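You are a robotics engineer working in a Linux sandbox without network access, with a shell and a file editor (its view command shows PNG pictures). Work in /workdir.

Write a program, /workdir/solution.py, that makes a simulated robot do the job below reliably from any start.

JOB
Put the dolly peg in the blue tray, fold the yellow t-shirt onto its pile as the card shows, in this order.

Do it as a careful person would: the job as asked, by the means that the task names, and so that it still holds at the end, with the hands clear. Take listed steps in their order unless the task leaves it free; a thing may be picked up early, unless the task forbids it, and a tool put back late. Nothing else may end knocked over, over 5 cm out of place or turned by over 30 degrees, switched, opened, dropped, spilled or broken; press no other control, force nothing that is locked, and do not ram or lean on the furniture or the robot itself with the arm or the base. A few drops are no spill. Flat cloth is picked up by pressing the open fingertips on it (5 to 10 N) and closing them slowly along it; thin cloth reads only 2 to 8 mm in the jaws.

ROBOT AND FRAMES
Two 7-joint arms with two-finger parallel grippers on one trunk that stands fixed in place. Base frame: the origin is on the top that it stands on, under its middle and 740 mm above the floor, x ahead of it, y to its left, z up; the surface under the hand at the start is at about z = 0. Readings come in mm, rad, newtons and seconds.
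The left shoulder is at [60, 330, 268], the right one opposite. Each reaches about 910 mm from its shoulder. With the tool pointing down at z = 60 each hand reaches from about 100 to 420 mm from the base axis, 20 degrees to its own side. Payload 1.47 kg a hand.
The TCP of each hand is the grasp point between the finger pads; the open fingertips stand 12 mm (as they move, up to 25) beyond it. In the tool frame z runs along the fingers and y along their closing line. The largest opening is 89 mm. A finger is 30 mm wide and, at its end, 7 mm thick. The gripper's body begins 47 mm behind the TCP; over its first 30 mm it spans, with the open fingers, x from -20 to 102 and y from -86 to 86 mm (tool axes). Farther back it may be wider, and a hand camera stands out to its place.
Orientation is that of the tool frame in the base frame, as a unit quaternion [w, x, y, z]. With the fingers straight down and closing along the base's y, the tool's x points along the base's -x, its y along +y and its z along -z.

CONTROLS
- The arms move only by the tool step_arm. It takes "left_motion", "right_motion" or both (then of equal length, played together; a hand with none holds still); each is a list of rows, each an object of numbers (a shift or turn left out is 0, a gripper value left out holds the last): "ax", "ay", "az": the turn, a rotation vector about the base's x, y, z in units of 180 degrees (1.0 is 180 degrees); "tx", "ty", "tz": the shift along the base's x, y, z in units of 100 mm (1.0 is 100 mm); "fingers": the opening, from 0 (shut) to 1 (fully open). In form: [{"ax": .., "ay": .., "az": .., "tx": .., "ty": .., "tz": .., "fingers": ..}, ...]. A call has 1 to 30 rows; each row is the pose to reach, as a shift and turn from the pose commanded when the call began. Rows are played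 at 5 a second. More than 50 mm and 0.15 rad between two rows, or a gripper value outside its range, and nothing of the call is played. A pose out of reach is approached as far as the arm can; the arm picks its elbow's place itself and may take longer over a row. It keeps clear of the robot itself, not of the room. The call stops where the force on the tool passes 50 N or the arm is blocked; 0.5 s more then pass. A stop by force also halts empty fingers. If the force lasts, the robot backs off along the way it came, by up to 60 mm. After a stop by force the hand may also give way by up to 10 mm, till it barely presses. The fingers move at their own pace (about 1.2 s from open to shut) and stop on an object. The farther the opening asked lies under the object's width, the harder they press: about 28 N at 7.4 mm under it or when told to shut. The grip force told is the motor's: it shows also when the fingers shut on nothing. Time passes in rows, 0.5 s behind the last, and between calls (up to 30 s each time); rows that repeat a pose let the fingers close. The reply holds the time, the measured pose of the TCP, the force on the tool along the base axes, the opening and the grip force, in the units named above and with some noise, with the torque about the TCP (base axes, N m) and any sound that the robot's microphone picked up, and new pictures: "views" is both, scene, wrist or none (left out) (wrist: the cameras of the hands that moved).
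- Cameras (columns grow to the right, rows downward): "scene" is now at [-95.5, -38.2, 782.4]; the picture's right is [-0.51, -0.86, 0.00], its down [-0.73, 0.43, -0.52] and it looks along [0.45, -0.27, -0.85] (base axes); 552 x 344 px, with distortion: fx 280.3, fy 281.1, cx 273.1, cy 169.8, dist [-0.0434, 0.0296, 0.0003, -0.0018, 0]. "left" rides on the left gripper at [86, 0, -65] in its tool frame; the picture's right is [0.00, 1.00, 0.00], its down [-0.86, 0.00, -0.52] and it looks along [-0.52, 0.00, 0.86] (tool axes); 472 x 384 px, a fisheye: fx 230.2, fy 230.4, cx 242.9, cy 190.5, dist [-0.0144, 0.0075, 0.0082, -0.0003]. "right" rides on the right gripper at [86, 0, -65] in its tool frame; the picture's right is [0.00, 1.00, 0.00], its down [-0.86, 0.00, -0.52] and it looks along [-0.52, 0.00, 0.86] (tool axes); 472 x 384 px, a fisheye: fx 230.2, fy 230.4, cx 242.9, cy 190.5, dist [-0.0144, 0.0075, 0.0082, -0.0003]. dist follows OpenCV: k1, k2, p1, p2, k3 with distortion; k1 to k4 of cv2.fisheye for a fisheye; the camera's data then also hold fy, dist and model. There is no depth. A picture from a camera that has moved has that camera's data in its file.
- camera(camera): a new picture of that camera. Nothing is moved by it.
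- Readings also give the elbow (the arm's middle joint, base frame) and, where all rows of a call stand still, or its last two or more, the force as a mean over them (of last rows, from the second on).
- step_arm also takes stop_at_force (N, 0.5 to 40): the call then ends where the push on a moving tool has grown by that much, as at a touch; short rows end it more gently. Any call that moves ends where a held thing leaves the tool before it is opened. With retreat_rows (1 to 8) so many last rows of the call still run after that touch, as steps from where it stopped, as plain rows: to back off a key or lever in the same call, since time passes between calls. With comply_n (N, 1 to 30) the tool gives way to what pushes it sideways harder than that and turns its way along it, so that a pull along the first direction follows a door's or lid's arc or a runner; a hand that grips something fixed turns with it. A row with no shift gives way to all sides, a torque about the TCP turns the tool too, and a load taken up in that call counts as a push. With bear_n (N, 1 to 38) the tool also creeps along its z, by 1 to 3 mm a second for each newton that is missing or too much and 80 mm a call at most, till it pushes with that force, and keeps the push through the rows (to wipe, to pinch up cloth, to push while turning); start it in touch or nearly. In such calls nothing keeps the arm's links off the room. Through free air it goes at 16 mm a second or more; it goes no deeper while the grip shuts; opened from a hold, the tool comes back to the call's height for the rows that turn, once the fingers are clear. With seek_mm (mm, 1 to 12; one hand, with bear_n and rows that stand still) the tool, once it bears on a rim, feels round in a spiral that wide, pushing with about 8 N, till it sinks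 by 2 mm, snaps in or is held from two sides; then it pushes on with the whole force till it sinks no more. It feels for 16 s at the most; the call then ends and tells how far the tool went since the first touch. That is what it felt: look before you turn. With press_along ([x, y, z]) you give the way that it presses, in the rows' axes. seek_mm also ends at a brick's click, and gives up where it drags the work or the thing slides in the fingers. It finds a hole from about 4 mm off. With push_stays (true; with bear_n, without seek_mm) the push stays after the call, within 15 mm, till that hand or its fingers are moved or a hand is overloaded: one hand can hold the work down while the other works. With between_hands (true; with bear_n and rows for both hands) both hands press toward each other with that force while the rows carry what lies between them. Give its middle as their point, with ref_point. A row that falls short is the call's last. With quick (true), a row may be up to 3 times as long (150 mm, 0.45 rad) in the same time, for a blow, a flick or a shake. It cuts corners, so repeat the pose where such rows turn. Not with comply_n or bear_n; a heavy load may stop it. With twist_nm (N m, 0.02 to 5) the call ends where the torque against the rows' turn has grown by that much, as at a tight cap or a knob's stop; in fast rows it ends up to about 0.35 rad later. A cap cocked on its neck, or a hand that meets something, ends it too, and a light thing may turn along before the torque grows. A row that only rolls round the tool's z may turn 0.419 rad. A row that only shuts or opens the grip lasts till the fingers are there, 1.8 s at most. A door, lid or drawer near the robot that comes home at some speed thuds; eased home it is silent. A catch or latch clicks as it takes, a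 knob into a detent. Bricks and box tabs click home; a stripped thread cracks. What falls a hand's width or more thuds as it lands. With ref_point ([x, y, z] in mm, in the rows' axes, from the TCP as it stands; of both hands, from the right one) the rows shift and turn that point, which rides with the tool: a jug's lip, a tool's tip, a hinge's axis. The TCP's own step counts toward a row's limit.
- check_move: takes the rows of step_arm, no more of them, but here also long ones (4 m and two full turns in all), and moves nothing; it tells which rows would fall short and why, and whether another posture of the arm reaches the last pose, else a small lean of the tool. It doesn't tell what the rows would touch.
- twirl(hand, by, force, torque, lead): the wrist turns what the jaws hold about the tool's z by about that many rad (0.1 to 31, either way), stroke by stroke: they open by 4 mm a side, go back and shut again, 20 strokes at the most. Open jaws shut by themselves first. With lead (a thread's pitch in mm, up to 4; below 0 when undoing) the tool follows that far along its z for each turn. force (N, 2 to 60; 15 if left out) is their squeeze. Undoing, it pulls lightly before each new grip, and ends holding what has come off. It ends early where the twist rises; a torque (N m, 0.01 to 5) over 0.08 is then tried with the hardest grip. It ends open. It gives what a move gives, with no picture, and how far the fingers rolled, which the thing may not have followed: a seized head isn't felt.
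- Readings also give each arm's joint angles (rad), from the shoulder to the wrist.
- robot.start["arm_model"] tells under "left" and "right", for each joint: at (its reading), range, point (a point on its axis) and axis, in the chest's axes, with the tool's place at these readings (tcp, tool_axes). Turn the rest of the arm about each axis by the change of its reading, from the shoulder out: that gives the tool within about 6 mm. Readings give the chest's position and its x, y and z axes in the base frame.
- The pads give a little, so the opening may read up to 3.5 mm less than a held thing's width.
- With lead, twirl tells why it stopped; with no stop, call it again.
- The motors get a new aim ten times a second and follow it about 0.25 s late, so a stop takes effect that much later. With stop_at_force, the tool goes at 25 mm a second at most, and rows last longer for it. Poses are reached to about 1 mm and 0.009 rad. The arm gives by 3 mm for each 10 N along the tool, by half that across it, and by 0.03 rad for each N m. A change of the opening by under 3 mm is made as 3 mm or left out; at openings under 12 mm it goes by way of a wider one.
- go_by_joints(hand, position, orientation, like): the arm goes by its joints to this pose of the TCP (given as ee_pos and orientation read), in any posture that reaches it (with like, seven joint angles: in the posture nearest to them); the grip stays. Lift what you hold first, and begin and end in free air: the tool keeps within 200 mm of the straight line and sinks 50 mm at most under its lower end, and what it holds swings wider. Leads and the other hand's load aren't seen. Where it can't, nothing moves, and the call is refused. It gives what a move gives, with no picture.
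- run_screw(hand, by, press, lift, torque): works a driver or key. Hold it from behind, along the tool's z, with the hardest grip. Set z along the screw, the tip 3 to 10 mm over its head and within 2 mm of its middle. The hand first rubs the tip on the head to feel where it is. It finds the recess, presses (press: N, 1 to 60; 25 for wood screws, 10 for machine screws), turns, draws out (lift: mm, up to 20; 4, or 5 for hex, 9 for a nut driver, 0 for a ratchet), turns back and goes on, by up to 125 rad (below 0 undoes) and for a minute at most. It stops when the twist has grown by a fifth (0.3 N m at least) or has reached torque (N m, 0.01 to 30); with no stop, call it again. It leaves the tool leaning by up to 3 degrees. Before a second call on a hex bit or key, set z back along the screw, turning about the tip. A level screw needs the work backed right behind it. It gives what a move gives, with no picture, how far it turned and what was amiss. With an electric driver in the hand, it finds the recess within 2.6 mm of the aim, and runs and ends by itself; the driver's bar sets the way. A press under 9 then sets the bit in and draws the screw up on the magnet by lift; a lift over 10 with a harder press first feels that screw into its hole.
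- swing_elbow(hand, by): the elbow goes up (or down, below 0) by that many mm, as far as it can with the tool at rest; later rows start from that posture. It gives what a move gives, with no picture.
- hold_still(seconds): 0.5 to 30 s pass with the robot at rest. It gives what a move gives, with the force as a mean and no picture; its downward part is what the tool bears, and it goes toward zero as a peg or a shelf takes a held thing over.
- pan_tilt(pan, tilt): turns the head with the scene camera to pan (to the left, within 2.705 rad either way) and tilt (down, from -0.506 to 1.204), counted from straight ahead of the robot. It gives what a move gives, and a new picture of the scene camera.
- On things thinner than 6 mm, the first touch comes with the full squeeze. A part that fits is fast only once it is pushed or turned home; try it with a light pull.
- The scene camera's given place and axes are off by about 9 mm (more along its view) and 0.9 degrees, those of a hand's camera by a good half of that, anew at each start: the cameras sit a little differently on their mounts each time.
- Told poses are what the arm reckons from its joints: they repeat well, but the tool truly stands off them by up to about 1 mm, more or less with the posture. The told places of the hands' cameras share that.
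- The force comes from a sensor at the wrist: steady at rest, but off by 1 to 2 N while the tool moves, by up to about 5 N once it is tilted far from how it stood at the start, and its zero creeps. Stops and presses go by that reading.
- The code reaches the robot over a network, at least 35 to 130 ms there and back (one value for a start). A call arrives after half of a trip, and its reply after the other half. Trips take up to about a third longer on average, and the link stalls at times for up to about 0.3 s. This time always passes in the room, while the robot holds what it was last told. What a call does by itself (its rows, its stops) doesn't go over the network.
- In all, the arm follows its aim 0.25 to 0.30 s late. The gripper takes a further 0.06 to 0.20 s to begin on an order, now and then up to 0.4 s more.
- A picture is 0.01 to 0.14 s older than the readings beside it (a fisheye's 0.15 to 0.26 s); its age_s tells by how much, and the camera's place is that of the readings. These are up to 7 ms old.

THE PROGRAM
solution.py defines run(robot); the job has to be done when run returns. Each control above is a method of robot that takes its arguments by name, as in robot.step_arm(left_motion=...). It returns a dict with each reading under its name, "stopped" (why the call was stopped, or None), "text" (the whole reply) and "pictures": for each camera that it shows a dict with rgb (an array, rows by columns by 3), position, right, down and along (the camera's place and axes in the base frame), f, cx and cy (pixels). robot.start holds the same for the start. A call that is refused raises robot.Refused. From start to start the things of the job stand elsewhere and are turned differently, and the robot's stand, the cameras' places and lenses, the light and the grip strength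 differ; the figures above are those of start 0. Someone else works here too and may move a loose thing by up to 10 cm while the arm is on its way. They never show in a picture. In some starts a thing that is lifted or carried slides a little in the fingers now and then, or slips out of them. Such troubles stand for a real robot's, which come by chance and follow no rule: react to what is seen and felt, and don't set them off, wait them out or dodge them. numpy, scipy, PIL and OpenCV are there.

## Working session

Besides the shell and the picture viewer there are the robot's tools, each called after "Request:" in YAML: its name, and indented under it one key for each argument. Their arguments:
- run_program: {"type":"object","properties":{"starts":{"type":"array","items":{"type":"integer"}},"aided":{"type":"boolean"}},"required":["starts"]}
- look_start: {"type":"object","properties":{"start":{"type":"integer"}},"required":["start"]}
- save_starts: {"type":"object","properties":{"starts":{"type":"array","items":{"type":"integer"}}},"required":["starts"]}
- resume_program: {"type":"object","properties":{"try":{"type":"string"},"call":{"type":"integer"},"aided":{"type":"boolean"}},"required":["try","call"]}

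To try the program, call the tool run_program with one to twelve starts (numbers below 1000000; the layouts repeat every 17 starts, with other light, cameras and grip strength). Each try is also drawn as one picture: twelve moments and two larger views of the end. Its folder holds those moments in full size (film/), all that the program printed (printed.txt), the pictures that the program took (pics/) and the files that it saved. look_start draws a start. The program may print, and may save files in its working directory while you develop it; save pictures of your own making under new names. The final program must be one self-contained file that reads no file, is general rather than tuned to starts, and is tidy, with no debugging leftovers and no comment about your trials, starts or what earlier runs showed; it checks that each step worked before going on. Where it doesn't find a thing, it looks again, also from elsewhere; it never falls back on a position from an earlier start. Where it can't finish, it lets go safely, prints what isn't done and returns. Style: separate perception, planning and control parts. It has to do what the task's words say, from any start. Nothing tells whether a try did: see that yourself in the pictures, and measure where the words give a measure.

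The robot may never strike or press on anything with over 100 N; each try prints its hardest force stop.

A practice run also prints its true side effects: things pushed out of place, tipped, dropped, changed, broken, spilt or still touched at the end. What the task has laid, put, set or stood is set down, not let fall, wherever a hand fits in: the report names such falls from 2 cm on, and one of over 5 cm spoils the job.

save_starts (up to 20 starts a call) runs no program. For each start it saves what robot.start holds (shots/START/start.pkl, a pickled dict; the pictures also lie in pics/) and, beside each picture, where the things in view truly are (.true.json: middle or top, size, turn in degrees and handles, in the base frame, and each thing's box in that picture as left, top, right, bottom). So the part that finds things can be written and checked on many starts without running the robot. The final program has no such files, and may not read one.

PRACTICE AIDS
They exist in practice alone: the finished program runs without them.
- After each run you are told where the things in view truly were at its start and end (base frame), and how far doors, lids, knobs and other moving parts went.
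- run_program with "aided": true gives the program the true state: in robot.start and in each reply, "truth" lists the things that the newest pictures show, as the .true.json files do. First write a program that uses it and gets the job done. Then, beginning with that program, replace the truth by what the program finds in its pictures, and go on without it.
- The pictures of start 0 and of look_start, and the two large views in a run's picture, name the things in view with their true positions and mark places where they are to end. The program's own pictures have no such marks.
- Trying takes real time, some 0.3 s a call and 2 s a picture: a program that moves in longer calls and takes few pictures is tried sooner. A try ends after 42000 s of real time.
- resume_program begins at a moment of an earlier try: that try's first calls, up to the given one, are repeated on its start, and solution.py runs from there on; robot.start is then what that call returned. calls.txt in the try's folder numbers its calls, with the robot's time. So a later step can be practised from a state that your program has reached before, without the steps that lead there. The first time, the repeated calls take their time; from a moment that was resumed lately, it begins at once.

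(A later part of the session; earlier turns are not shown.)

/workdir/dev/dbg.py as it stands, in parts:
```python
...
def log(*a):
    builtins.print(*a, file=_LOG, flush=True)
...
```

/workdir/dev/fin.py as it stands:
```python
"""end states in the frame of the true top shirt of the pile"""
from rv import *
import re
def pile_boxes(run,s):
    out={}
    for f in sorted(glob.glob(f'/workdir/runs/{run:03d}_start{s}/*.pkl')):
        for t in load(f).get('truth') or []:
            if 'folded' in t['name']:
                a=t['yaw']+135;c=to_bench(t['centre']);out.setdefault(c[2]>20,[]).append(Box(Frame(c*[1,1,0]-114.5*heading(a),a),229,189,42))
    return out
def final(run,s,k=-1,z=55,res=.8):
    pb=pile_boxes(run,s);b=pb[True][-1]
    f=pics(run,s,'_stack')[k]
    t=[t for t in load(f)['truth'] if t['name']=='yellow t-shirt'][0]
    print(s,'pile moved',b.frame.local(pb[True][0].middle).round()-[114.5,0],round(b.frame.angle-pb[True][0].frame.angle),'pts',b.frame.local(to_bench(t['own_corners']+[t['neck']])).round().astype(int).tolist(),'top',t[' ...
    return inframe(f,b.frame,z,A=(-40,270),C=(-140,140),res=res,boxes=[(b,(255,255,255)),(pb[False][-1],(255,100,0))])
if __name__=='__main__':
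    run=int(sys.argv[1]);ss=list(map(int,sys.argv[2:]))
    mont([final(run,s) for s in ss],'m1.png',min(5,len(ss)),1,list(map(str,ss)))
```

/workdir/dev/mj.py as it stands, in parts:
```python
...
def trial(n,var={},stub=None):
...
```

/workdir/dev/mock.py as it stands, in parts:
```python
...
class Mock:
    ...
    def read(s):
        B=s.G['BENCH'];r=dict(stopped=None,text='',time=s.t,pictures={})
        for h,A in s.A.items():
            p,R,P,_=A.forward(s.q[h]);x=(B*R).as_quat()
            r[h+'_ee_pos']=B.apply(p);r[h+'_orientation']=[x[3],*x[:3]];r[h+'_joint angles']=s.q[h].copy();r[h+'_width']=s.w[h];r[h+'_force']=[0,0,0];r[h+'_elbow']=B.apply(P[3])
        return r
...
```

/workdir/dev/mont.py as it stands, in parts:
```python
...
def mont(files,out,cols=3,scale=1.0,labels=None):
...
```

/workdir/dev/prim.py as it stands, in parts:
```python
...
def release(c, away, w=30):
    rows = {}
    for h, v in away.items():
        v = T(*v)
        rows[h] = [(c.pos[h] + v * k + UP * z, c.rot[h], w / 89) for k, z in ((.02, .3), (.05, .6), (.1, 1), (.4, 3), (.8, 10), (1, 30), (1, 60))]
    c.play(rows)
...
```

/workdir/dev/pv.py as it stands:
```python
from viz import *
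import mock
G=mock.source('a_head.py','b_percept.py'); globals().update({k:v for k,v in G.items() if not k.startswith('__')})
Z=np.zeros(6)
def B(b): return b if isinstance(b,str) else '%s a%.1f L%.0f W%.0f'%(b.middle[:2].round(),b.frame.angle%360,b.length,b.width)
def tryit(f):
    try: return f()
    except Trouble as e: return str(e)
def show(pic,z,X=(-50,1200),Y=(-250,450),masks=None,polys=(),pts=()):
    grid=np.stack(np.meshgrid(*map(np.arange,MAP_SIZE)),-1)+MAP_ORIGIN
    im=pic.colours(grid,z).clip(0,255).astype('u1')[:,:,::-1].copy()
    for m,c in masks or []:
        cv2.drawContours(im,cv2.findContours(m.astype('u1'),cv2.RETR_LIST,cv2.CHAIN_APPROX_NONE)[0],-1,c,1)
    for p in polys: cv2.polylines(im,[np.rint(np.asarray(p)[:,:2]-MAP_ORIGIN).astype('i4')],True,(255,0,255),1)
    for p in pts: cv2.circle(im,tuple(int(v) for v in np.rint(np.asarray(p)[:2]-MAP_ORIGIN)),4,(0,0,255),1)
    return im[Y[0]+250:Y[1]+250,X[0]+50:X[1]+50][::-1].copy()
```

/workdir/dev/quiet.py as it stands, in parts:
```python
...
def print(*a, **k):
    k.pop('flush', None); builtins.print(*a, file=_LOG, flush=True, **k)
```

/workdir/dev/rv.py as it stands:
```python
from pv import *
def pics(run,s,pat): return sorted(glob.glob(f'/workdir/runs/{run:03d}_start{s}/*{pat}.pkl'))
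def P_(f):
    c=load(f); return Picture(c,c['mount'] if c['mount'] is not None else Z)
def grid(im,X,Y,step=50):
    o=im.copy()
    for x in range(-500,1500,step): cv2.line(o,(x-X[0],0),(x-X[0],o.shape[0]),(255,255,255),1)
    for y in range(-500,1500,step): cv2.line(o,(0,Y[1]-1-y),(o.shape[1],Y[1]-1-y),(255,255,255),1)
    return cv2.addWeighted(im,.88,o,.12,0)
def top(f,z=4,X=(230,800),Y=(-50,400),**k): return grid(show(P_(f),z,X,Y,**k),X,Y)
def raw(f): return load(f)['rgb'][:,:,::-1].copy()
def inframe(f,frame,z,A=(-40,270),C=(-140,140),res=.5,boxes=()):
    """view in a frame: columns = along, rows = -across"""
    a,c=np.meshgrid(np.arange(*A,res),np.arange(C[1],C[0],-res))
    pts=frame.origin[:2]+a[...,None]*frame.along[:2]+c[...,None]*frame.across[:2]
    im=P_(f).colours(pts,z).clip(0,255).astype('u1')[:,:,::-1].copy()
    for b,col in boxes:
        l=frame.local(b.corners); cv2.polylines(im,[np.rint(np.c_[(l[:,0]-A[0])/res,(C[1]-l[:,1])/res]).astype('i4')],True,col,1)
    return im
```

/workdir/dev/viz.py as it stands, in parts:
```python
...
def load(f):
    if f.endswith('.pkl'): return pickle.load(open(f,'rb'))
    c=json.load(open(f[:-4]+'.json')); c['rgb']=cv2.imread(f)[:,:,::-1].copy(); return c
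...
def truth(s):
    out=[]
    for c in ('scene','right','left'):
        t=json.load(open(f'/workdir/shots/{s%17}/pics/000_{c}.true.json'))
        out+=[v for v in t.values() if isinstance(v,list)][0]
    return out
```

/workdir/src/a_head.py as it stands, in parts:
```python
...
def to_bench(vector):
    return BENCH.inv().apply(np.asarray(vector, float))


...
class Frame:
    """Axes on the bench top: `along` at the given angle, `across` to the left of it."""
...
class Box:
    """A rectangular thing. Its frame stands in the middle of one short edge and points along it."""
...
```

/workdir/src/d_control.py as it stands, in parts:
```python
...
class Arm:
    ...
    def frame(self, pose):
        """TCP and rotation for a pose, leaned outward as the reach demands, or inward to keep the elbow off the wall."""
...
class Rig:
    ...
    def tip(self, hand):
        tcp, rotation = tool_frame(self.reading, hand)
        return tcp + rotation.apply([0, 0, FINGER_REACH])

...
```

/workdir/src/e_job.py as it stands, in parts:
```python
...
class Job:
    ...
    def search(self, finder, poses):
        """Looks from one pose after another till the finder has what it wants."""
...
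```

View /workdir/dev/m1.png

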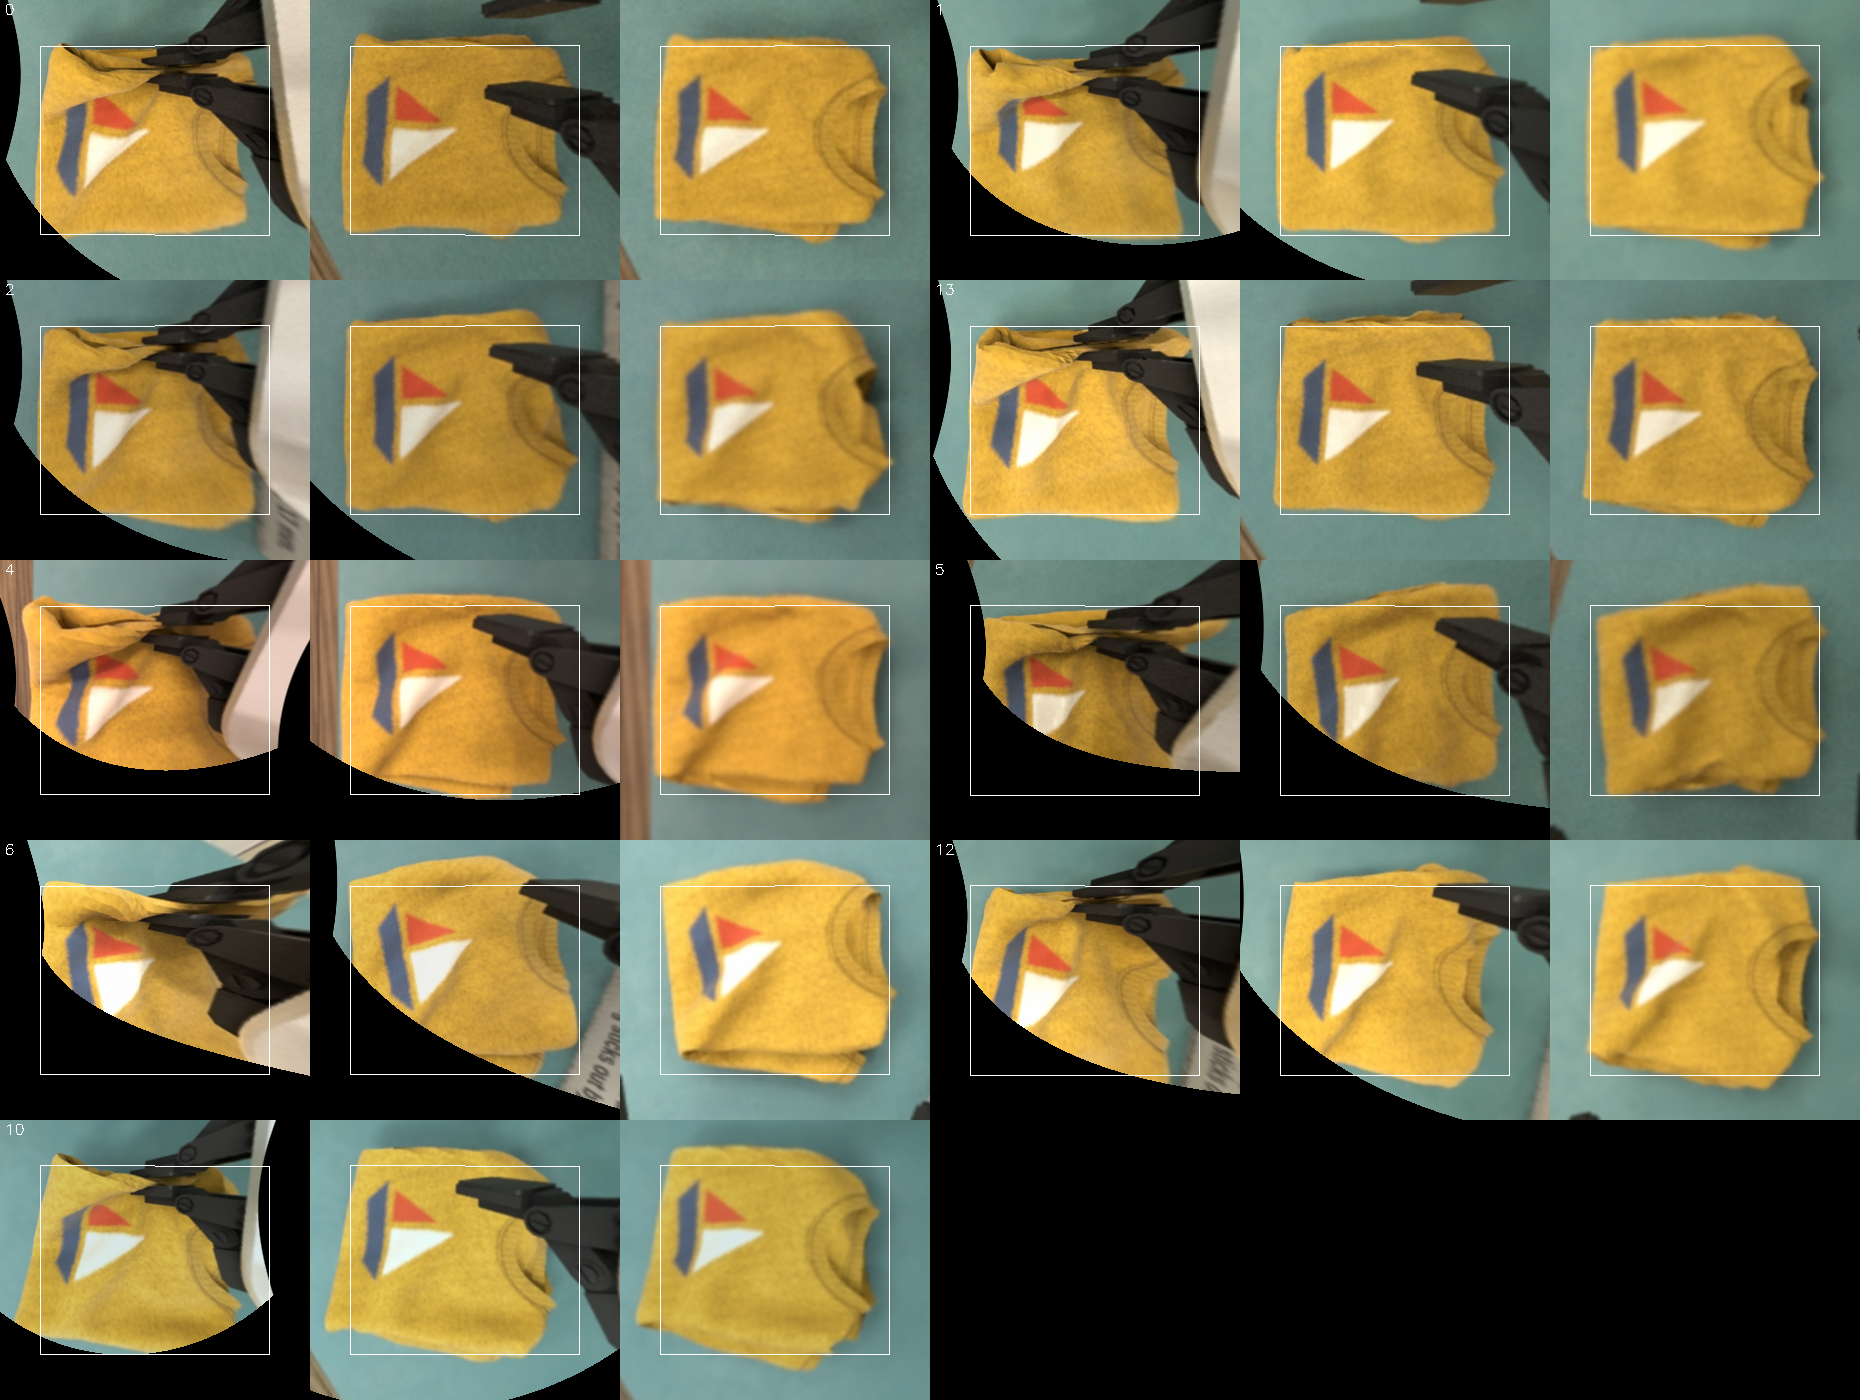

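```bash
cd /workdir/dev; ls ../runs | sed 's/_start.*//' | uniq -c | tr '\n' ' '; cat > t12.py <<'EOF'
import re,sys,glob
r=int(sys.argv[1])
for d in sorted(glob.glob(f'/workdir/runs/{r:03d}_start*'),key=lambda d:int(d.split('start')[-1])):
    try: L=open(d+'/log.txt').read().split('\n')
    except: continue
    st='';prev=0;pt=0;acc={};tops={}
    for l in L:
        if l.startswith('== '): st=l.split()[1]
        m=re.search(r'^\s+(\w+) #\d+ t=([\d.]+) real=(\d+)',l)
        if m:
            a=acc.setdefault(st,{});k=m[1];a[k]=a.get(k,0)+int(m[3])-prev;a['mx']=max(a.get('mx',0),int(m[3])-prev);prev=int(m[3])
        m=re.search(r'truth .* top ([\d.]+)',l)
        if m: tops.setdefault(st,float(m[1]))
    print(d.split('_')[-1],' | '.join('%s b%d s%d j%d mx%d top%s'%(s[-4:],a.get('bear',0),a.get('step',0),a.get('jump',0),a['mx'],tops.get(s,'')) for s,a in acc.items() if s not in('calibrate',)))
EOF
python3 t12.py 20; cat > t13.py <<'EOF'
import mj,numpy as np,math
def stub(G,m):
    f=G['plan_stack']
    def g(*a):
        s=f(*a); m.stroke=s; m.G=G; return s
    G['plan_stack']=g
for n in range(17):
    m=mj.trial(n,{},stub);G=m.G;arm=G['Arm'](m.start,'right');s=m.stroke
    out=[]
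    for p in (s.legs[0]['right'][-1],s.legs[1]['right'][-1],s.legs[2]['right'][-1],s.release['right'][5]):
        tcp,rot=arm.frame(p);z=rot.apply([0,0,1]);d=G['Frame'](p.tip,p.yaw-270)
        out.append('%4.0f/%3.0f'%tuple(np.degrees(np.arcsin([z@d.along,z@d.across]))))
    print(n,'last %4.0f'%(p.yaw-270),p.tip.round(),*out)
EOF
PYTHONPATH=.:$PYTHONPATH python3 t13.py
```

```text
      1 002       1 003       1 004       1 005       2 006       8 007      12 008      12 009      12 010       8 011      10 012      10 013      10 014       1 015       1 016      12 017      12 018      12 019      12 020 start0 _peg b0 s43 j46 mx10 top | over b316 s389 j28 mx223 top8.0 | side b1271 s889 j31 mx444 top23.0 | _hem b507 s1346 j45 mx426 top31.0 | flip b680 s1118 j65 mx290 top35.0 | tack b516 s538 j62 mx136 top33.0
start1 _peg b0 s48 j42 mx10 top | over b328 s445 j35 mx225 top8.0 | side b695 s528 j41 mx423 top23.0 | _hem b679 s566 j53 mx208 top26.0 | flip b1136 s1121 j73 mx363 top46.0 | tack b727 s717 j67 mx146 top36.0
start2 _peg b0 s76 j65 mx10 top | over b293 s470 j30 mx196 top8.0 | side b714 s465 j44 mx442 top20.0 | _hem b664 s832 j54 mx248 top43.0 | flip b1071 s1251 j63 mx332 top44.0 | tack b653 s634 j67 mx140 top35.0
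start3 _peg b0 s45 j44 mx9 top | over b298 s491 j31 mx200 top8.0 | side b1036 s590 j40 mx437 top23.0 | _hem b1037 s1159 j47 mx421 top28.0 | flip b1078 s39 j40 mx597 top40.0
start4 _peg b0 s48 j43 mx8 top | over b321 s435 j35 mx223 top8.0 | side b694 s508 j42 mx432 top24.0 | _hem b707 s722 j56 mx170 top26.0 | flip b1043 s1084 j75 mx364 top33.0 | tack b673 s658 j65 mx169 top42.0
start5 _peg b0 s45 j43 mx8 top | over b351 s486 j30 mx230 top8.0 | side b747 s477 j45 mx456 top21.0 | _hem b724 s776 j48 mx260 top24.0 | flip b880 s1371 j74 mx326 top39.0 | tack b701 s683 j71 mx182 top42.0
start6 _peg b0 s47 j45 mx9 top | over b359 s699 j33 mx257 top8.0 | side b696 s612 j49 mx445 top21.0 | _hem b698 s1227 j58 mx443 top27.0 | flip b391 s1120 j87 mx267 top37.0 | tack b600 s753 j77 mx208 top34.0
start7 _peg b0 s42 j46 mx9 top | over b337 s472 j32 mx244 top8.0 | side b697 s532 j45 mx450 top20.0 | _hem b1116 s731 j50 mx483 top40.0
start9 _peg b0 s43 j42 mx9 top | over b315 s385 j26 mx221 top8.0 | side b679 s551 j35 mx465 top22.0 | _hem b627 s812 j55 mx249 top28.0 | flip b1330 s76 j53 mx598 top37.0
start10 _peg b0 s49 j43 mx9 top | over b230 s439 j25 mx146 top8.0 | side b714 s544 j31 mx458 top21.0 | _hem b613 s717 j52 mx226 top34.0 | flip b1304 s1158 j74 mx385 top40.0 | tack b713 s725 j72 mx152 top35.0
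start12 _peg b0 s47 j46 mx10 top | over b433 s661 j37 mx186 top8.0 | side b718 s684 j50 mx437 top30.0 | _hem b629 s1374 j63 mx443 top32.0 | flip b650 s1377 j63 mx324 top50.0 | tack b511 s501 j71 mx102 top38.0
start13 _peg b0 s44 j44 mx9 top | over b312 s426 j28 mx219 top8.0 | side b735 s606 j53 mx455 top20.0 | _hem b1676 s1121 j56 mx267 top31.0 | flip b630 s1178 j72 mx275 top40.0 | tack b435 s529 j67 mx110 top33.0
0 last  -27 [985.  86.  69.]  -10/ -0   -6/  6   -4/ 13    0/ 17
1 last  -14 [1025.   81.   69.]  -10/ -0   -1/  7    7/ 16   13/ 19
2 last   -5 [1015.   50.   69.]  -10/ -0   -3/  4    6/  9   12/ 12
3 last   -5 [1015.  119.   69.]  -10/ -0    1/  7    9/ 13   16/ 16
4 last    1 [1025.  203.   69.]   -7/  2    9/ 11   19/ 18   27/ 21
5 last   17 [1030.  186.   69.]  -10/ -0   10/  4   22/  6   32/  8
6 last   28 [1061.  143.   69.]   -9/ -0   12/ -2   26/ -4   36/ -4
7 last   26 [998. 195.  69.]  -10/ -0    5/  1   17/  1   26/  1
8 last    2 [990.  81.  69.]  -10/ -0   -5/  2    4/  7   10/  9
9 last  -24 [1039.   58.   69.]   -9/  1    0/ 11    4/ 19   10/ 23
10 last  -34 [1051.   51.   69.]   -7/  6   -0/ 15    2/ 23    6/ 27
11 last    8 [1059.   95.   69.]  -10/ -0    7/  4   20/  8   29/  9
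12 last   12 [992. 118.  69.]  -10/ -0   -3/  2    8/  5   15/  6
13 last  -32 [977.  57.  69.]  -10/ -0   -8/  3   -7/ 11   -3/ 15
14 last  -10 [1065.  126.   69.]   -5/  4    8/ 13   18/ 22   25/ 25
15 last  -21 [1030.   19.   69.]  -10/ -0   -3/  7    3/ 14    9/ 18
16 last   -2 [1069.  170.   69.]   -3/  5   14/ 14   25/ 21   35/ 24
```

```bash
cd /workdir/runs; sed -n '/== turn_over/,/== stack/p' 020_start4/log.txt | grep -v "truth\|pic \|torque" | cut -c1-200 | sed 's/ q7=[-0-9.]* eY[-0-9]*//g'; grep -h -A2 "bear" 0{17,18,19,20}_start*/log.txt | grep -B2 "  step" | grep -v torque | grep -A1 "bear.* w1[2-9]" | cut -c1-170 | head -20
```

```text
== turn_over
  jump #50 t=65.8 real=138 l [200 480 250] F[0 0 0] w88.8 | r [476 164 320] F[0 0 0] w88.8
    find_shirt -> F(500,316 a-90.0) {'length': 446, 'width': 331, 'shoulder': 422}
    plan_workspace -> F(307,176 a-15.0)
  jump #53 t=68.6 real=145 l [201 480 250] F[0 0 1] w88.8 | r [592 -88 116] F[0 0 0] w88.8
  jump #54 t=71.5 real=150 l [611 296 120] F[0 0 0] w88.8 | r [592 -88 116] F[0 0 0] w88.8
  step #55 t=72.8 real=156 l [611 296  13] F[0 0 0] w49.9 | r [591 -88  10] F[0 0 0] w29.6
  bear #56 t=74.2 real=185 l [611 296   5] F[0 0 5] w50.4 | r [592 -87   4] F[-2  1 10] w30.1
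  bear #57 t=75.3 real=216 l [612 293   7] F[-2  0  7] w33.6 | r [592 -87   5] F[0 0 7] w20.3
  bear #58 t=76.7 real=254 l [613 293   8] F[-2 -2  8] w19.2 | r [592 -87   5] F[0 0 7] w9.9
  bear #59 t=82.3 real=477 l [613 292   7] F[-3 -2  8] w5.1 | r [592 -86   4] F[ 0  3 10] w3.2
  step #60 t=83.2 real=505 l [608 298  23] F[-2 -2  0] w5.1 | r [588 -89  26] F[2 2 0] w3.2
    HELD turn_over {'left': 5.1, 'right': 3.2}
  step #61 t=86.0 real=562 l [496 347 220] F[0 0 0] w4.8 | r [588 -17 220] F[0 1 0] w3.2
  step #62 t=88.6 real=617 l [461 429 344] F[0 0 0] w4.8 | r [717 152 341] F[0 1 0] w3.2
  step #63 t=91.4 real=694 l [407 471 335] F[ 0 -1  0] w4.8 | r [769 361 340] F[-1  1  0] w3.2
  step #64 t=93.6 real=760 l [358 292 141] F[ 1 -1  0] w4.8 | r [723 190 141] F[0 1 0] w3.2
  step #65 t=95.7 real=830 l [308 103  10] F[1 0 1] w4.8 | r [669  -9  10] F[0 1 1] w3.2
  step #66 t=98.1 real=906 l [308 104  89] F[0 0 0] w30.1 | r [667 -16  90] F[0 0 0] w30.4
  jump #67 t=101.3 real=920 l [200 479 250] F[0 0 0] w30.1 | r [667 -16  90] F[0 0 0] w30.4
== fold_side Box(F(307,176 a-15.0) mid [522. 118.] L446 W183 top6)
  jump #68 t=104.6 real=932 l [201 479 250] F[0 0 0] w30.1 | r [554 236 290] F[0 0 0] w30.4
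  step #69 t=106.4 real=939 l [201 479 250] F[0 0 0] w30.1 | r [554 236 290] F[0 0 0] w88.3
    find_half_folded -> Half(F(273,74 a-14.5) corner [ -2. 247.] tip [330. 346.])
  jump #72 t=110.2 real=954 l [201 479 250] F[0 0 0] w30.1 | r [673 321 111] F[0 0 0] w88.3
  jump #73 t=112.3 real=961 l [346 307 112] F[0 0 0] w30.1 | r [673 320 111] F[0 0 0] w88.3
  step #74 t=114.3 real=1010 l [346 304   4] F[0 0 1] w21.6 | r [672 321   4] F[0 0 1] w25.6
  bear #75 t=115.7 real=1086 l [348 303   3] F[-1  2  8] w22.1 | r [672 322   3] F[-2  0  7] w25.9
  bear #76 t=117.1 real=1177 l [348 302   3] F[-1  0  8] w15.2 | r [673 321   3] F[-3  0  9] w16.0
  bear #77 t=118.1 real=1272 l [348 301   3] F[-2  0  8] w12.5 | r [673 322   3] F[-2 -1  8] w11.5
  bear #78 t=123.7 real=1704 l [348 301   3] F[-1 -1  8] w2.9 | r [673 322   3] F[-2  0  8] w2.4
  step #79 t=125.2 real=1823 l [344 307  19] F[0 0 0] w2.9 | r [671 321  20] F[0 0 0] w2.4
    HELD fold_side {'left': 2.9, 'right': 2.4}
  step #80 t=127.2 real=1953 l [329 235  54] F[0 0 0] w2.9 | r [629 158 113] F[0 0 0] w2.4
  step #81 t=129.0 real=2062 l [316 188  19] F[0 0 0] w2.9 | r [603  48  25] F[0 0 0] w2.4
  step #82 t=131.5 real=2156 l [310 165  99] F[0 0 0] w15.7 | r [597  27 105] F[0 0 0] w16.3
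  jump #83 t=133.3 real=2164 l [200 480 250] F[0 0 0] w15.7 | r [596  27 105] F[0 0 0] w16.3
== fold_hem Box(F(297,168 a-14.5) mid [513. 112.] L446 W183 top6)
  jump #84 t=136.0 real=2174 l [200 480 250] F[0 0 0] w15.7 | r [521 144 250] F[0 0 0] w16.3
  step #85 t=137.8 real=2181 l [200 480 250] F[0 0 0] w15.7 | r [521 144 250] F[0 0 0] w88.8
    find_folded -> Box(F(298,170 a-13.3) mid [512. 119.] L440 W178 top6)
  jump #88 t=143.6 real=2204 l [200 480 250] F[0 0 0] w15.7 | r [294  96 115] F[0 0 0] w88.8
  jump #89 t=146.2 real=2214 l [327 237 115] F[0 0 0] w15.7 | r [294  96 115] F[0 0 0] w88.8
  step #90 t=148.0 real=2273 l [327 236   7] F[0 0 0] w37.6 | r [295  97   5] F[1 0 2] w38.4
  bear #91 t=149.4 real=2381 l [329 236   4] F[-1  0  8] w38.1 | r [295  98   4] F[ 0 -2  8] w38.7
  bear #92 t=150.2 real=2459 l [329 236   4] F[-2  0  8] w38.1 | r [295  98   4] F[ 0 -2  8] w38.7
  bear #93 t=151.5 real=2562 l [332 237   5] F[-1 -1  8] w28.5 | r [296  99   5] F[ 2 -1  8] w25.9
  bear #94 t=152.9 real=2686 l [332 237   5] F[ 0 -2  9] w18.9 | r [295  99   5] F[3 0 9] w16.8
  bear #95 t=154.3 real=2819 l [331 237   5] F[0 0 9] w11.5 | r [296  99   5] F[ 3 -1  9] w12.0
  bear #96 t=155.6 real=2980 l [331 236   5] F[0 0 8] w4.0 | r [295  99   5] F[3 0 7] w4.8
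  step #97 t=156.5 real=3077 l [324 238  23] F[-1  0  0] w4.0 | r [293  95  23] F[0 0 0] w4.0
    HELD fold_hem {'left': 4.0, 'right': 4.0}
  step #98 t=158.1 real=3217 l [241 259 104] F[-1  0  0] w3.5 | r [207 115 102] F[1 0 0] w4.0
  step #99 t=160.7 real=3358 l [422 220  79] F[-1  0  0] w3.5 | r [387  76  77] F[1 0 0] w4.0
  step #100 t=163.2 real=3466 l [559 195  48] F[0 0 0] w3.5 | r [525  52  46] F[0 0 0] w4.0
  step #101 t=166.4 real=3636 l [578 191 127] F[0 0 0] w17.6 | r [545  46 126] F[0 0 0] w17.9
  jump #102 t=169.9 real=3649 l [200 480 249] F[0 0 0] w17.6 | r [544  46 126] F[0 0 0] w17.9
== flip Box(F(387,149 a-13.3) mid [494. 124.] L220 W190 top14)
  jump #103 t=173.7 real=3663 l [200 480 249] F[0 0 0] w17.6 | r [496 128 170] F[0 0 0] w17.9
  step #104 t=175.4 real=3671 l [200 480 249] F[0 0 0] w17.6 | r [496 128 170] F[0 0 0] w88.8
    find_packet -> Box(F(373,139 a-10.8) mid [482. 118.] L222 W184 top14) sides [-90.  91.]
  jump #107 t=181.2 real=3697 l [200 480 249] F[0 0 0] w17.6 | r [377  69 121] F[0 0 0] w88.8
  jump #108 t=183.9 real=3708 l [402 203 120] F[0 0 0] w17.6 | r [377  69 121] F[0 0 0] w88.8
  step #109 t=185.1 real=3759 l [402 202  14] F[0 0 1] w43.5 | r [377  69  11] F[0 0 1] w44.5
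  bear #112 t=186.7 real=3968 l [403 202   8] F[0 0 5] w44.0 | r [376  69   8] F[ 0 -1  6] w44.8
  bear #113 t=188.1 real=4241 l [405 202   9] F[ 1 -2  8] w29.1 | r [378  70   9] F[ 0 -2  9] w31.2
  bear #114 t=189.7 real=4605 l [405 202  10] F[ 1 -1  8] w17.9 | r [378  71   9] F[ 1 -1  9] w16.8
  bear #115 t=191.1 real=4802 l [404 202  10] F[-1  0  9] w8.0 | r [378  72   9] F[1 1 8] w7.2
  step #116 t=192.0 real=4854 l [398 202  28] F[-1 -1  0] w7.2 | r [375  66  28] F[1 1 0] w6.7
    HELD flip {'left': 7.2, 'right': 6.7}
  step #119 t=194.3 real=4996 l [474 188 224] F[-1 -1  0] w7.2 | r [448  54 222] F[1 1 0] w6.7
  step #122 t=196.3 real=5098 l [449 135 226] F[ 0 -1  0] w6.7 | r [516  17 224] F[0 1 0] w6.7
  step #123 t=198.1 real=5287 l [440  54 224] F[ 1 -1  0] w6.7 | r [567   7 219] F[0 1 0] w6.7
  step #126 t=200.8 real=5620 l [492 198 101] F[0 0 0] w6.7 | r [620 152  98] F[0 0 0] w6.7
  step #127 t=202.6 real=5725 l [532 309  34] F[0 0 0] w6.7 | r [659 262  29] F[0 0 0] w6.7
  step #130 t=205.9 real=5821 l [539 326 113] F[0 0 1] w33.6 | r [666 279 110] F[0 0 0] w33.6
  jump #133 t=210.2 real=5837 l [200 481 249] F[0 0 0] w33.6 | r [666 279 110] F[0 0 0] w33.6
  jump #134 t=213.1 real=5845 l [340 420 119] F[0 0 0] w33.6 | r [666 279 110] F[0 0 0] w33.6
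  step #135 t=214.7 real=5851 l [340 420 119] F[0 0 0] w88.3 | r [666 279 110] F[0 0 0] w33.6
== stack Box(F(603,304 a250.0) mid [565. 200.] L222 W184 top14)
```

```bash
cd /workdir/dev; cat > t14.py <<'EOF'
import re,glob
n=0
for f in sorted(glob.glob('/workdir/runs/0*_start*/log.txt')):
    L=[l for l in open(f).read().split('\n') if re.match(r'\s+(bear|step|jump) ',l)]
    for a,b in zip(L,L[1:]):
        if a.split()[0]=='bear' and b.split()[0]=='step':
            za=re.findall(r'r \[\s*(-?\d+)\s+(-?\d+)\s+(-?\d+)\]',a);zb=re.findall(r'r \[\s*(-?\d+)\s+(-?\d+)\s+(-?\d+)\]',b)
            if za and zb and abs(int(za[0][2])-int(zb[0][2]))<4 and int(za[0][2])<30 and n<12:
                n+=1;print(f[14:26],re.sub(r' q7=\S+( eY\S+)?','',a),'\n            ',re.sub(r' q7=\S+( eY\S+)?','',b))
# duration of last bear against widths
import collections
rows=[]
for f in sorted(glob.glob('/workdir/runs/0[12]*_start*/log.txt')):
    L=[l for l in open(f).read().split('\n') if re.match(r'\s+(bear|step|jump) ',l)]
    for a,b,c in zip(L,L[1:],L[2:]):
        if b.split()[0]=='bear' and c.split()[0]!='bear':
            try: dt=float(re.search(r't=([\d.]+)',b)[1])-float(re.search(r't=([\d.]+)',a)[1])
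            except: continue
            w=[float(x) for x in re.findall(r' w([\d.]+)',b)]
            rows.append((min(w),dt))
import numpy as np
rows=np.array(rows)
for lo in np.arange(0,9,.5):
    s=rows[(rows[:,0]>=lo)&(rows[:,0]<lo+.5),1]
    if len(s): print(lo,len(s),'long',(s>4).sum(),'median',np.median(s).round(1))
EOF
python3 t14.py
```

```text
0.0 5 long 2 median 1.9
1.0 1 long 1 median 4.4
1.5 13 long 10 median 5.6
2.0 43 long 40 median 5.6
2.5 27 long 24 median 5.6
3.0 28 long 20 median 5.6
3.5 58 long 31 median 5.6
4.0 68 long 36 median 5.5
4.5 19 long 5 median 1.4
5.0 7 long 5 median 5.6
5.5 11 long 3 median 1.4
6.0 8 long 6 median 5.6
6.5 11 long 3 median 1.4
7.0 17 long 3 median 1.4
7.5 10 long 0 median 1.3
8.0 11 long 0 median 1.4
8.5 5 long 0 median 1.4
```

```bash
cd /workdir/dev; cat > t15.py <<'EOF'
from rv import *
import fin,re
run=int(sys.argv[1]);ims=[];lab=[]
for s in map(int,sys.argv[2:]):
    L=open(f'/workdir/runs/{run:03d}_start{s}/log.txt').read()
    ps=re.findall(r'pic (\S+) #\d+\n(?:\s+truth.*\n)?\s+find_packet -> Box\(F\((-?\d+),(-?\d+) a(-?[\d.]+)\).*? L(\d+) W(\d+)',L)
    for nm,x,y,a,l,w in ps[:2]:
        fr=Frame(np.array([float(x),float(y),0]),float(a))
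        ims.append(inframe(f'/workdir/runs/{run:03d}_start{s}/{nm}.pkl',fr,14,res=1,boxes=[(Box(fr,229,189),(255,255,255))]));lab.append(f'{s} {l}x{w}')
    ims.append(fin.final(run,s,res=1));lab.append('')
mont(ims,'m1.png',6,1,lab)
EOF
PYTHONPATH=.:$PYTHONPATH python3 t15.py 20 0 1 2 13 4 5 6 12 10 >/dev/null
```

```text
(no output)
```

View /workdir/dev/m1.png

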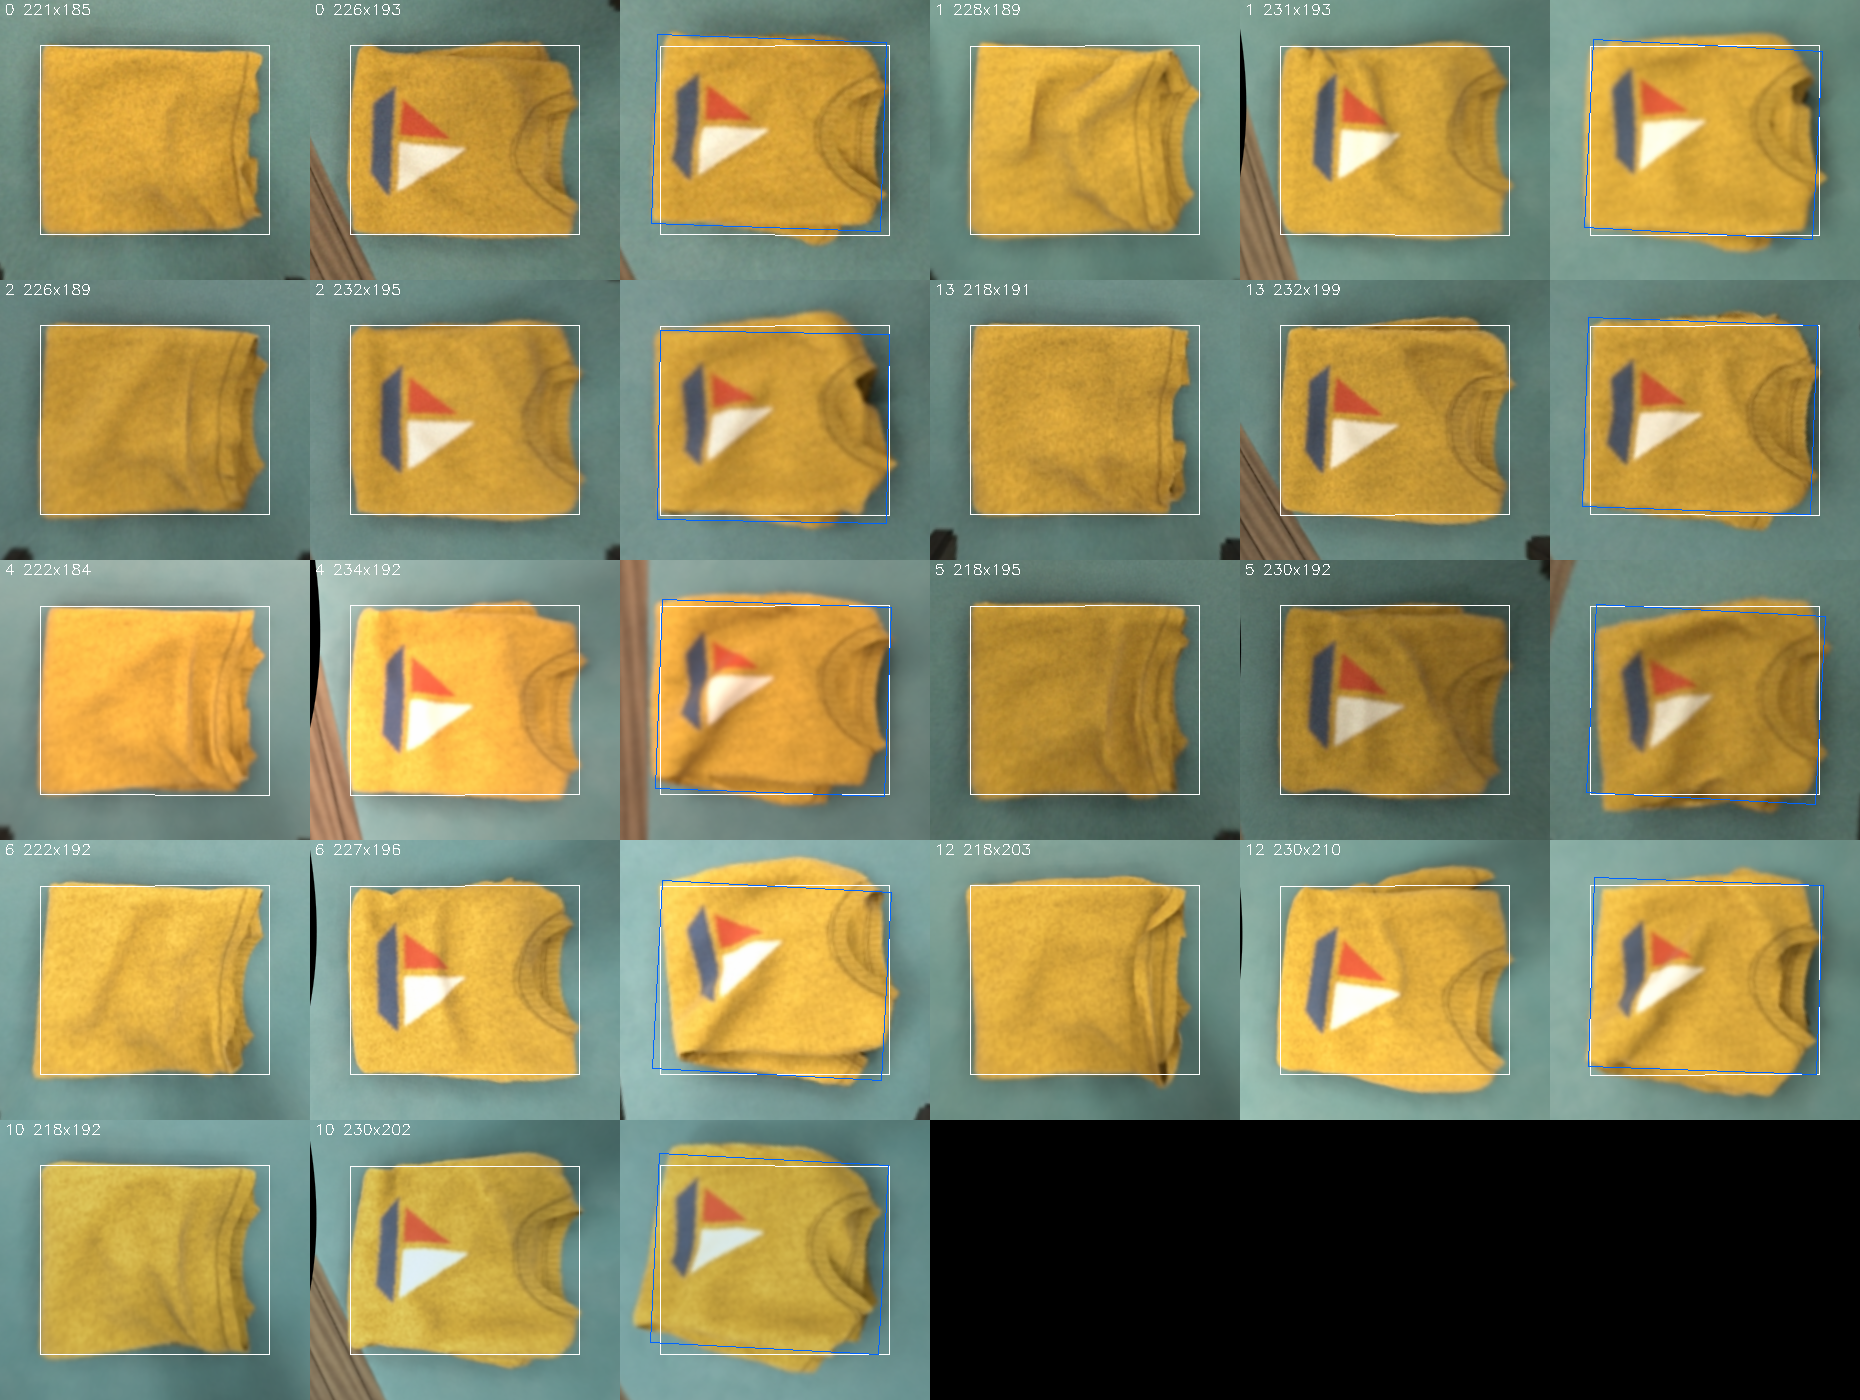

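```bash
cd /workdir/dev; cat > t16.py <<'EOF'
import re,glob,collections
cnt=collections.Counter()
for f in sorted(glob.glob('/workdir/runs/0[12]*_start*/log.txt')):
    st='';held={};L=open(f).read().split('\n')
    for i,l in enumerate(L):
        if l.startswith('== '): st=l.split()[1];held={}
        if 'HELD' in l:
            held={k[0]:float(v) for k,v in re.findall(r"'(\w+)': ([\d.]+)",l)};cnt[st]+=1
        if re.match(r'\s+step ',l) and held:
            for h,z,w in re.findall(r'([lr]) \[[^\]]*?(\d+)\] F\[[^\]]*\] w([\d.]+)',l):
                if h in held:
                    if float(w)>12: held.pop(h)
                    elif float(w)<0.45*held[h]: print(f[14:25],st,h,held.pop(h),'->',w,'z',z)
        if l.startswith('     >') and st!='': cnt[st+': '+re.sub(r'[-\d.]+','#',l[6:70])]+=1
for k,v in sorted(cnt.items()): print(v,k)
EOF
python3 t16.py; cat > t17.py <<'EOF'
from rv import *
import collections
for d in sorted(glob.glob('/workdir/runs/0[12]*_start*')):
    seen={};out=[]
    for f in sorted(glob.glob(d+'/*.pkl')):
        try: tr=load(f).get('truth') or []
        except: continue
        st=f.split('/')[-1][3:-4]
        for t in tr:
            nm=t['name']+('T' if 'folded' in t['name'] and t['centre'][2]>20 else '');c=to_bench(t['centre'])
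            if nm in seen and np.linalg.norm((c-seen[nm])[:2])>15 and not(nm=='yellow t-shirt' and st not in('calibrate','stow_peg','turn_over')): out.append('%s@%s:%.0f'%(nm[:8],st[:6],np.linalg.norm((c-seen[nm])[:2])))
            seen[nm]=c
    if len(out)!=1: print(d[14:],*out)
EOF
PYTHONPATH=.:$PYTHONPATH python3 t17.py | head -70
```

```text
31 flip
1 flip:  left hand out of reach, approached as far as the arm can: row #
1 flip:  stopped in row # (left hand): the arm was blocked (arm near the
1 flip:  stopped in row # (left hand): the held thing left the tool; the
1 flip:  stopped in row # (right hand): the held thing left the tool; th
1 flip:  stops so far: #
73 fold_hem
1 fold_hem:  stopped in row # (left hand): the force on the tool passed its 
1 fold_hem:  stops so far: #, the hardest at # N
74 fold_side
58 stack
4 stack:  right hand out of reach, approached as far as the arm can: row 
1 stow_peg:  stopped (right hand): the arm was blocked (hand on the robot's 
1 stow_peg:  stopped in row # (right hand): the force on the tool changed by
1 stow_peg:  stopped in row # (right hand): the force on the tool passed its
2 stow_peg:  stopped in row # (right hand): the held thing left the tool; th
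1 stow_peg:  stops so far: #
1 stow_peg:  stops so far: #, the hardest at # N
1 stow_peg:  the right wrist leant on something, up to # N
75 turn_overTraceback (most recent call last):
  File "/workdir/dev/t17.py", line 10, in <module>
    nm=t['name']+('T' if 'folded' in t['name'] and t['centre'][2]>20 else '');c=to_bench(t['centre'])
                                                                                         ~^^^^^^^^^^
KeyError: 'centre'
```

```bash
cd /workdir/dev; sed -i "s/        for t in tr:/        for t in [t for t in tr if 'centre' in t]:/" t17.py; PYTHONPATH=.:$PYTHONPATH python3 t17.py | head -70; grep -l "flip" /workdir/runs/0[12]*_start*/log.txt | xargs grep -B3 -A3 "the held thing left the tool" | grep -v torque | cut -c1-260 | sed 's/ q7=[-0-9.]* eY[-0-9]*//g; s/.workdir.runs.//' | head -50
```

```text
010_start0 dolly pe@stow_p:581 dolly pe@stow_p:18
010_start1 dolly pe@stow_p:452 dolly pe@stow_p:23
010_start12 dolly pe@stow_p:542 dolly pe@stow_p:20
010_start13 dolly pe@stow_p:514 blue tra@stow_p:38 dolly pe@stow_p:49 dolly pe@stow_p:22
010_start2 dolly pe@stow_p:561 dolly pe@stow_p:23
010_start3 dolly pe@stow_p:528 dolly pe@stow_p:20
010_start4 dolly pe@stow_p:580 dolly pe@stow_p:22
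010_start5 dolly pe@stow_p:579 dolly pe@stow_p:21
010_start6 dolly pe@stow_p:622 dolly pe@stow_p:24
010_start7 dolly pe@stow_p:544 dolly pe@stow_p:25
010_start8 dolly pe@stow_p:481 dolly pe@stow_p:21
010_start9 dolly pe@stow_p:581 dolly pe@stow_p:27
011_start0 dolly pe@stow_p:583 dolly pe@stow_p:16
011_start1 dolly pe@stow_p:452 dolly pe@stow_p:21
011_start2 dolly pe@stow_p:566 dolly pe@stow_p:19
011_start3 dolly pe@stow_p:529 dolly pe@stow_p:17
011_start4 dolly pe@stow_p:582 dolly pe@stow_p:19
011_start5 dolly pe@stow_p:581 dolly pe@stow_p:18
011_start6 dolly pe@stow_p:624 dolly pe@stow_p:15
011_start8 dolly pe@stow_p:483 dolly pe@stow_p:18
012_start0 dolly pe@stow_p:583 dolly pe@stow_p:17
012_start1 dolly pe@stow_p:453 blue tra@stow_p:51 dolly pe@stow_p:55
012_start13 dolly pe@stow_p:517 dolly pe@stow_p:21
012_start2 dolly pe@stow_p:567 dolly pe@stow_p:17
012_start3 dolly pe@stow_p:529 dolly pe@stow_p:16
012_start4 dolly pe@stow_p:580 dolly pe@stow_p:19
012_start5
012_start6 dolly pe@stow_p:623 dolly pe@stow_p:18
012_start7 dolly pe@stow_p:547 dolly pe@stow_p:17
012_start8 dolly pe@stow_p:485 dolly pe@stow_p:16
013_start0 dolly pe@stow_p:584 dolly pe@stow_p:18
013_start1 dolly pe@stow_p:454 dolly pe@stow_p:20
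013_start13 dolly pe@stow_p:516 dolly pe@stow_p:19
013_start14 dolly pe@stow_p:555 dolly pe@stow_p:18
013_start2 dolly pe@stow_p:565 dolly pe@stow_p:18
013_start3 dolly pe@stow_p:529 dolly pe@stow_p:17
013_start4 dolly pe@stow_p:582 dolly pe@stow_p:21
013_start5 dolly pe@stow_p:578 blue tra@stow_p:39 dolly pe@stow_p:47 dolly pe@stow_p:18
013_start6 dolly pe@stow_p:623 dolly pe@stow_p:18
013_start9 dolly pe@stow_p:580 dolly pe@stow_p:17
014_start0 dolly pe@stow_p:585 dolly pe@stow_p:17 folded y@stack_:34
014_start1 dolly pe@stow_p:454 dolly pe@stow_p:19
014_start13 dolly pe@stow_p:516 dolly pe@stow_p:21
014_start14 dolly pe@stow_p:555 dolly pe@stow_p:17 folded y@stack_:38
014_start2 dolly pe@stow_p:564 dolly pe@stow_p:18
014_start3 dolly pe@stow_p:529 dolly pe@stow_p:16
014_start4 dolly pe@stow_p:582 dolly pe@stow_p:18
014_start5 dolly pe@stow_p:581 dolly pe@stow_p:18
014_start6 dolly pe@stow_p:623 dolly pe@stow_p:18
014_start7 dolly pe@stow_p:548 dolly pe@stow_p:17 folded y@stack_:40
015_start0
016_start1
017_start0 dolly pe@stow_p:584 dolly pe@stow_p:17
017_start1 dolly pe@stow_p:453 dolly pe@stow_p:21
017_start10 dolly pe@stow_p:575 dolly pe@stow_p:19
017_start12 dolly pe@stow_p:543 dolly pe@stow_p:19 folded y@stack_:105
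017_start13 dolly pe@stow_p:516 dolly pe@stow_p:20 folded y@stack_:63
017_start2 dolly pe@stow_p:565 dolly pe@stow_p:19
017_start3 dolly pe@stow_p:529 dolly pe@stow_p:17
017_start4 dolly pe@stow_p:580 dolly pe@stow_p:20
017_start5 dolly pe@stow_p:580 dolly pe@stow_p:16
017_start6 dolly pe@stow_p:622 dolly pe@stow_p:18 folded y@stack_:26
017_start7 dolly pe@stow_p:546 dolly pe@stow_p:17
017_start9 dolly pe@stow_p:580 dolly pe@stow_p:20 folded y@stack_:30
018_start0 dolly pe@stow_p:584 dolly pe@stow_p:16
018_start1 dolly pe@stow_p:454 dolly pe@stow_p:20
018_start10 dolly pe@stow_p:575 dolly pe@stow_p:18
018_start12 dolly pe@stow_p:542 dolly pe@stow_p:18
018_start13 dolly pe@stow_p:517 dolly pe@stow_p:18
018_start2 dolly pe@stow_p:562 dolly pe@stow_p:19
013_start1/log.txt-  bear #116 t=203.3 real=2957 l [418 210  10] F[ 1 -1  8] w12.8 | r [389  48  10] F[ 1 -2  8] w13.6
013_start1/log.txt-  bear #117 t=208.9 real=3258 l [417 211  10] F[ 1 -1  7] w0.0 | r [388  49  10] F[0 0 9] w6.8
013_start1/log.txt-  step #118 t=209.9 real=3295 l [414 209  26] F[0 0 1] w0.0 | r [386  43  26] F[0 0 0] w6.0
013_start1/log.txt:     > stopped in row 1 (left hand): the held thing left the tool; the commanded pose is now the measured one
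--
014_start4/log.txt-      truth [[503, 73, 12], [525, 146, 2], [377, 80, 17], [414, 211, 6], [491, 133, 2]] top 33.0
014_start4/log.txt-  bear #107 t=181.7 real=3650 l [511 170   8] F[0 1 6] w56.8 | r [477  45   2] F[-2  0  8] w57.3
014_start4/log.txt-  bear #108 t=183.9 real=3750 l [510 170  10] F[0 1 4] w38.7 | r [478  46   6] F[-2  1  6] w40.0
014_start4/log.txt:     > stopped in row 1 (right hand): the held thing left the tool; the commanded pose is now the measured one
--
020_start2/log.txt-  step #26 t=34.3 real=63 l [200 480 250] F[0 0 0] w88.8 | r [730 280   4] F[0 0 0] w48.8
020_start2/log.txt-  step #27 t=35.9 real=67 l [200 480 250] F[0 0 0] w88.8 | r [729 279   3] F[0 0 0] w15.5
020_start2/log.txt-  step #28 t=37.1 real=70 l [200 480 250] F[0 0 0] w88.8 | r [729 279  45] F[0 0 0] w0.0
020_start2/log.txt:     > stopped in row 2 (right hand): the held thing left the tool; the commanded pose is now the measured one
020_start2/log.txt-  step #29 t=39.1 real=74 l [200 480 250] F[0 0 0] w88.8 | r [729 279 133] F[0 0 0] w0.0
020_start2/log.txt-  jump #30 t=41.8 real=79 l [200 480 250] F[0 0 0] w88.8 | r [476 164 320] F[0 0 0] w0.0
020_start2/log.txt-  step #31 t=43.7 real=83 l [200 480 250] F[0 0 0] w88.8 | r [476 164 320] F[0 0 0] w88.8
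```

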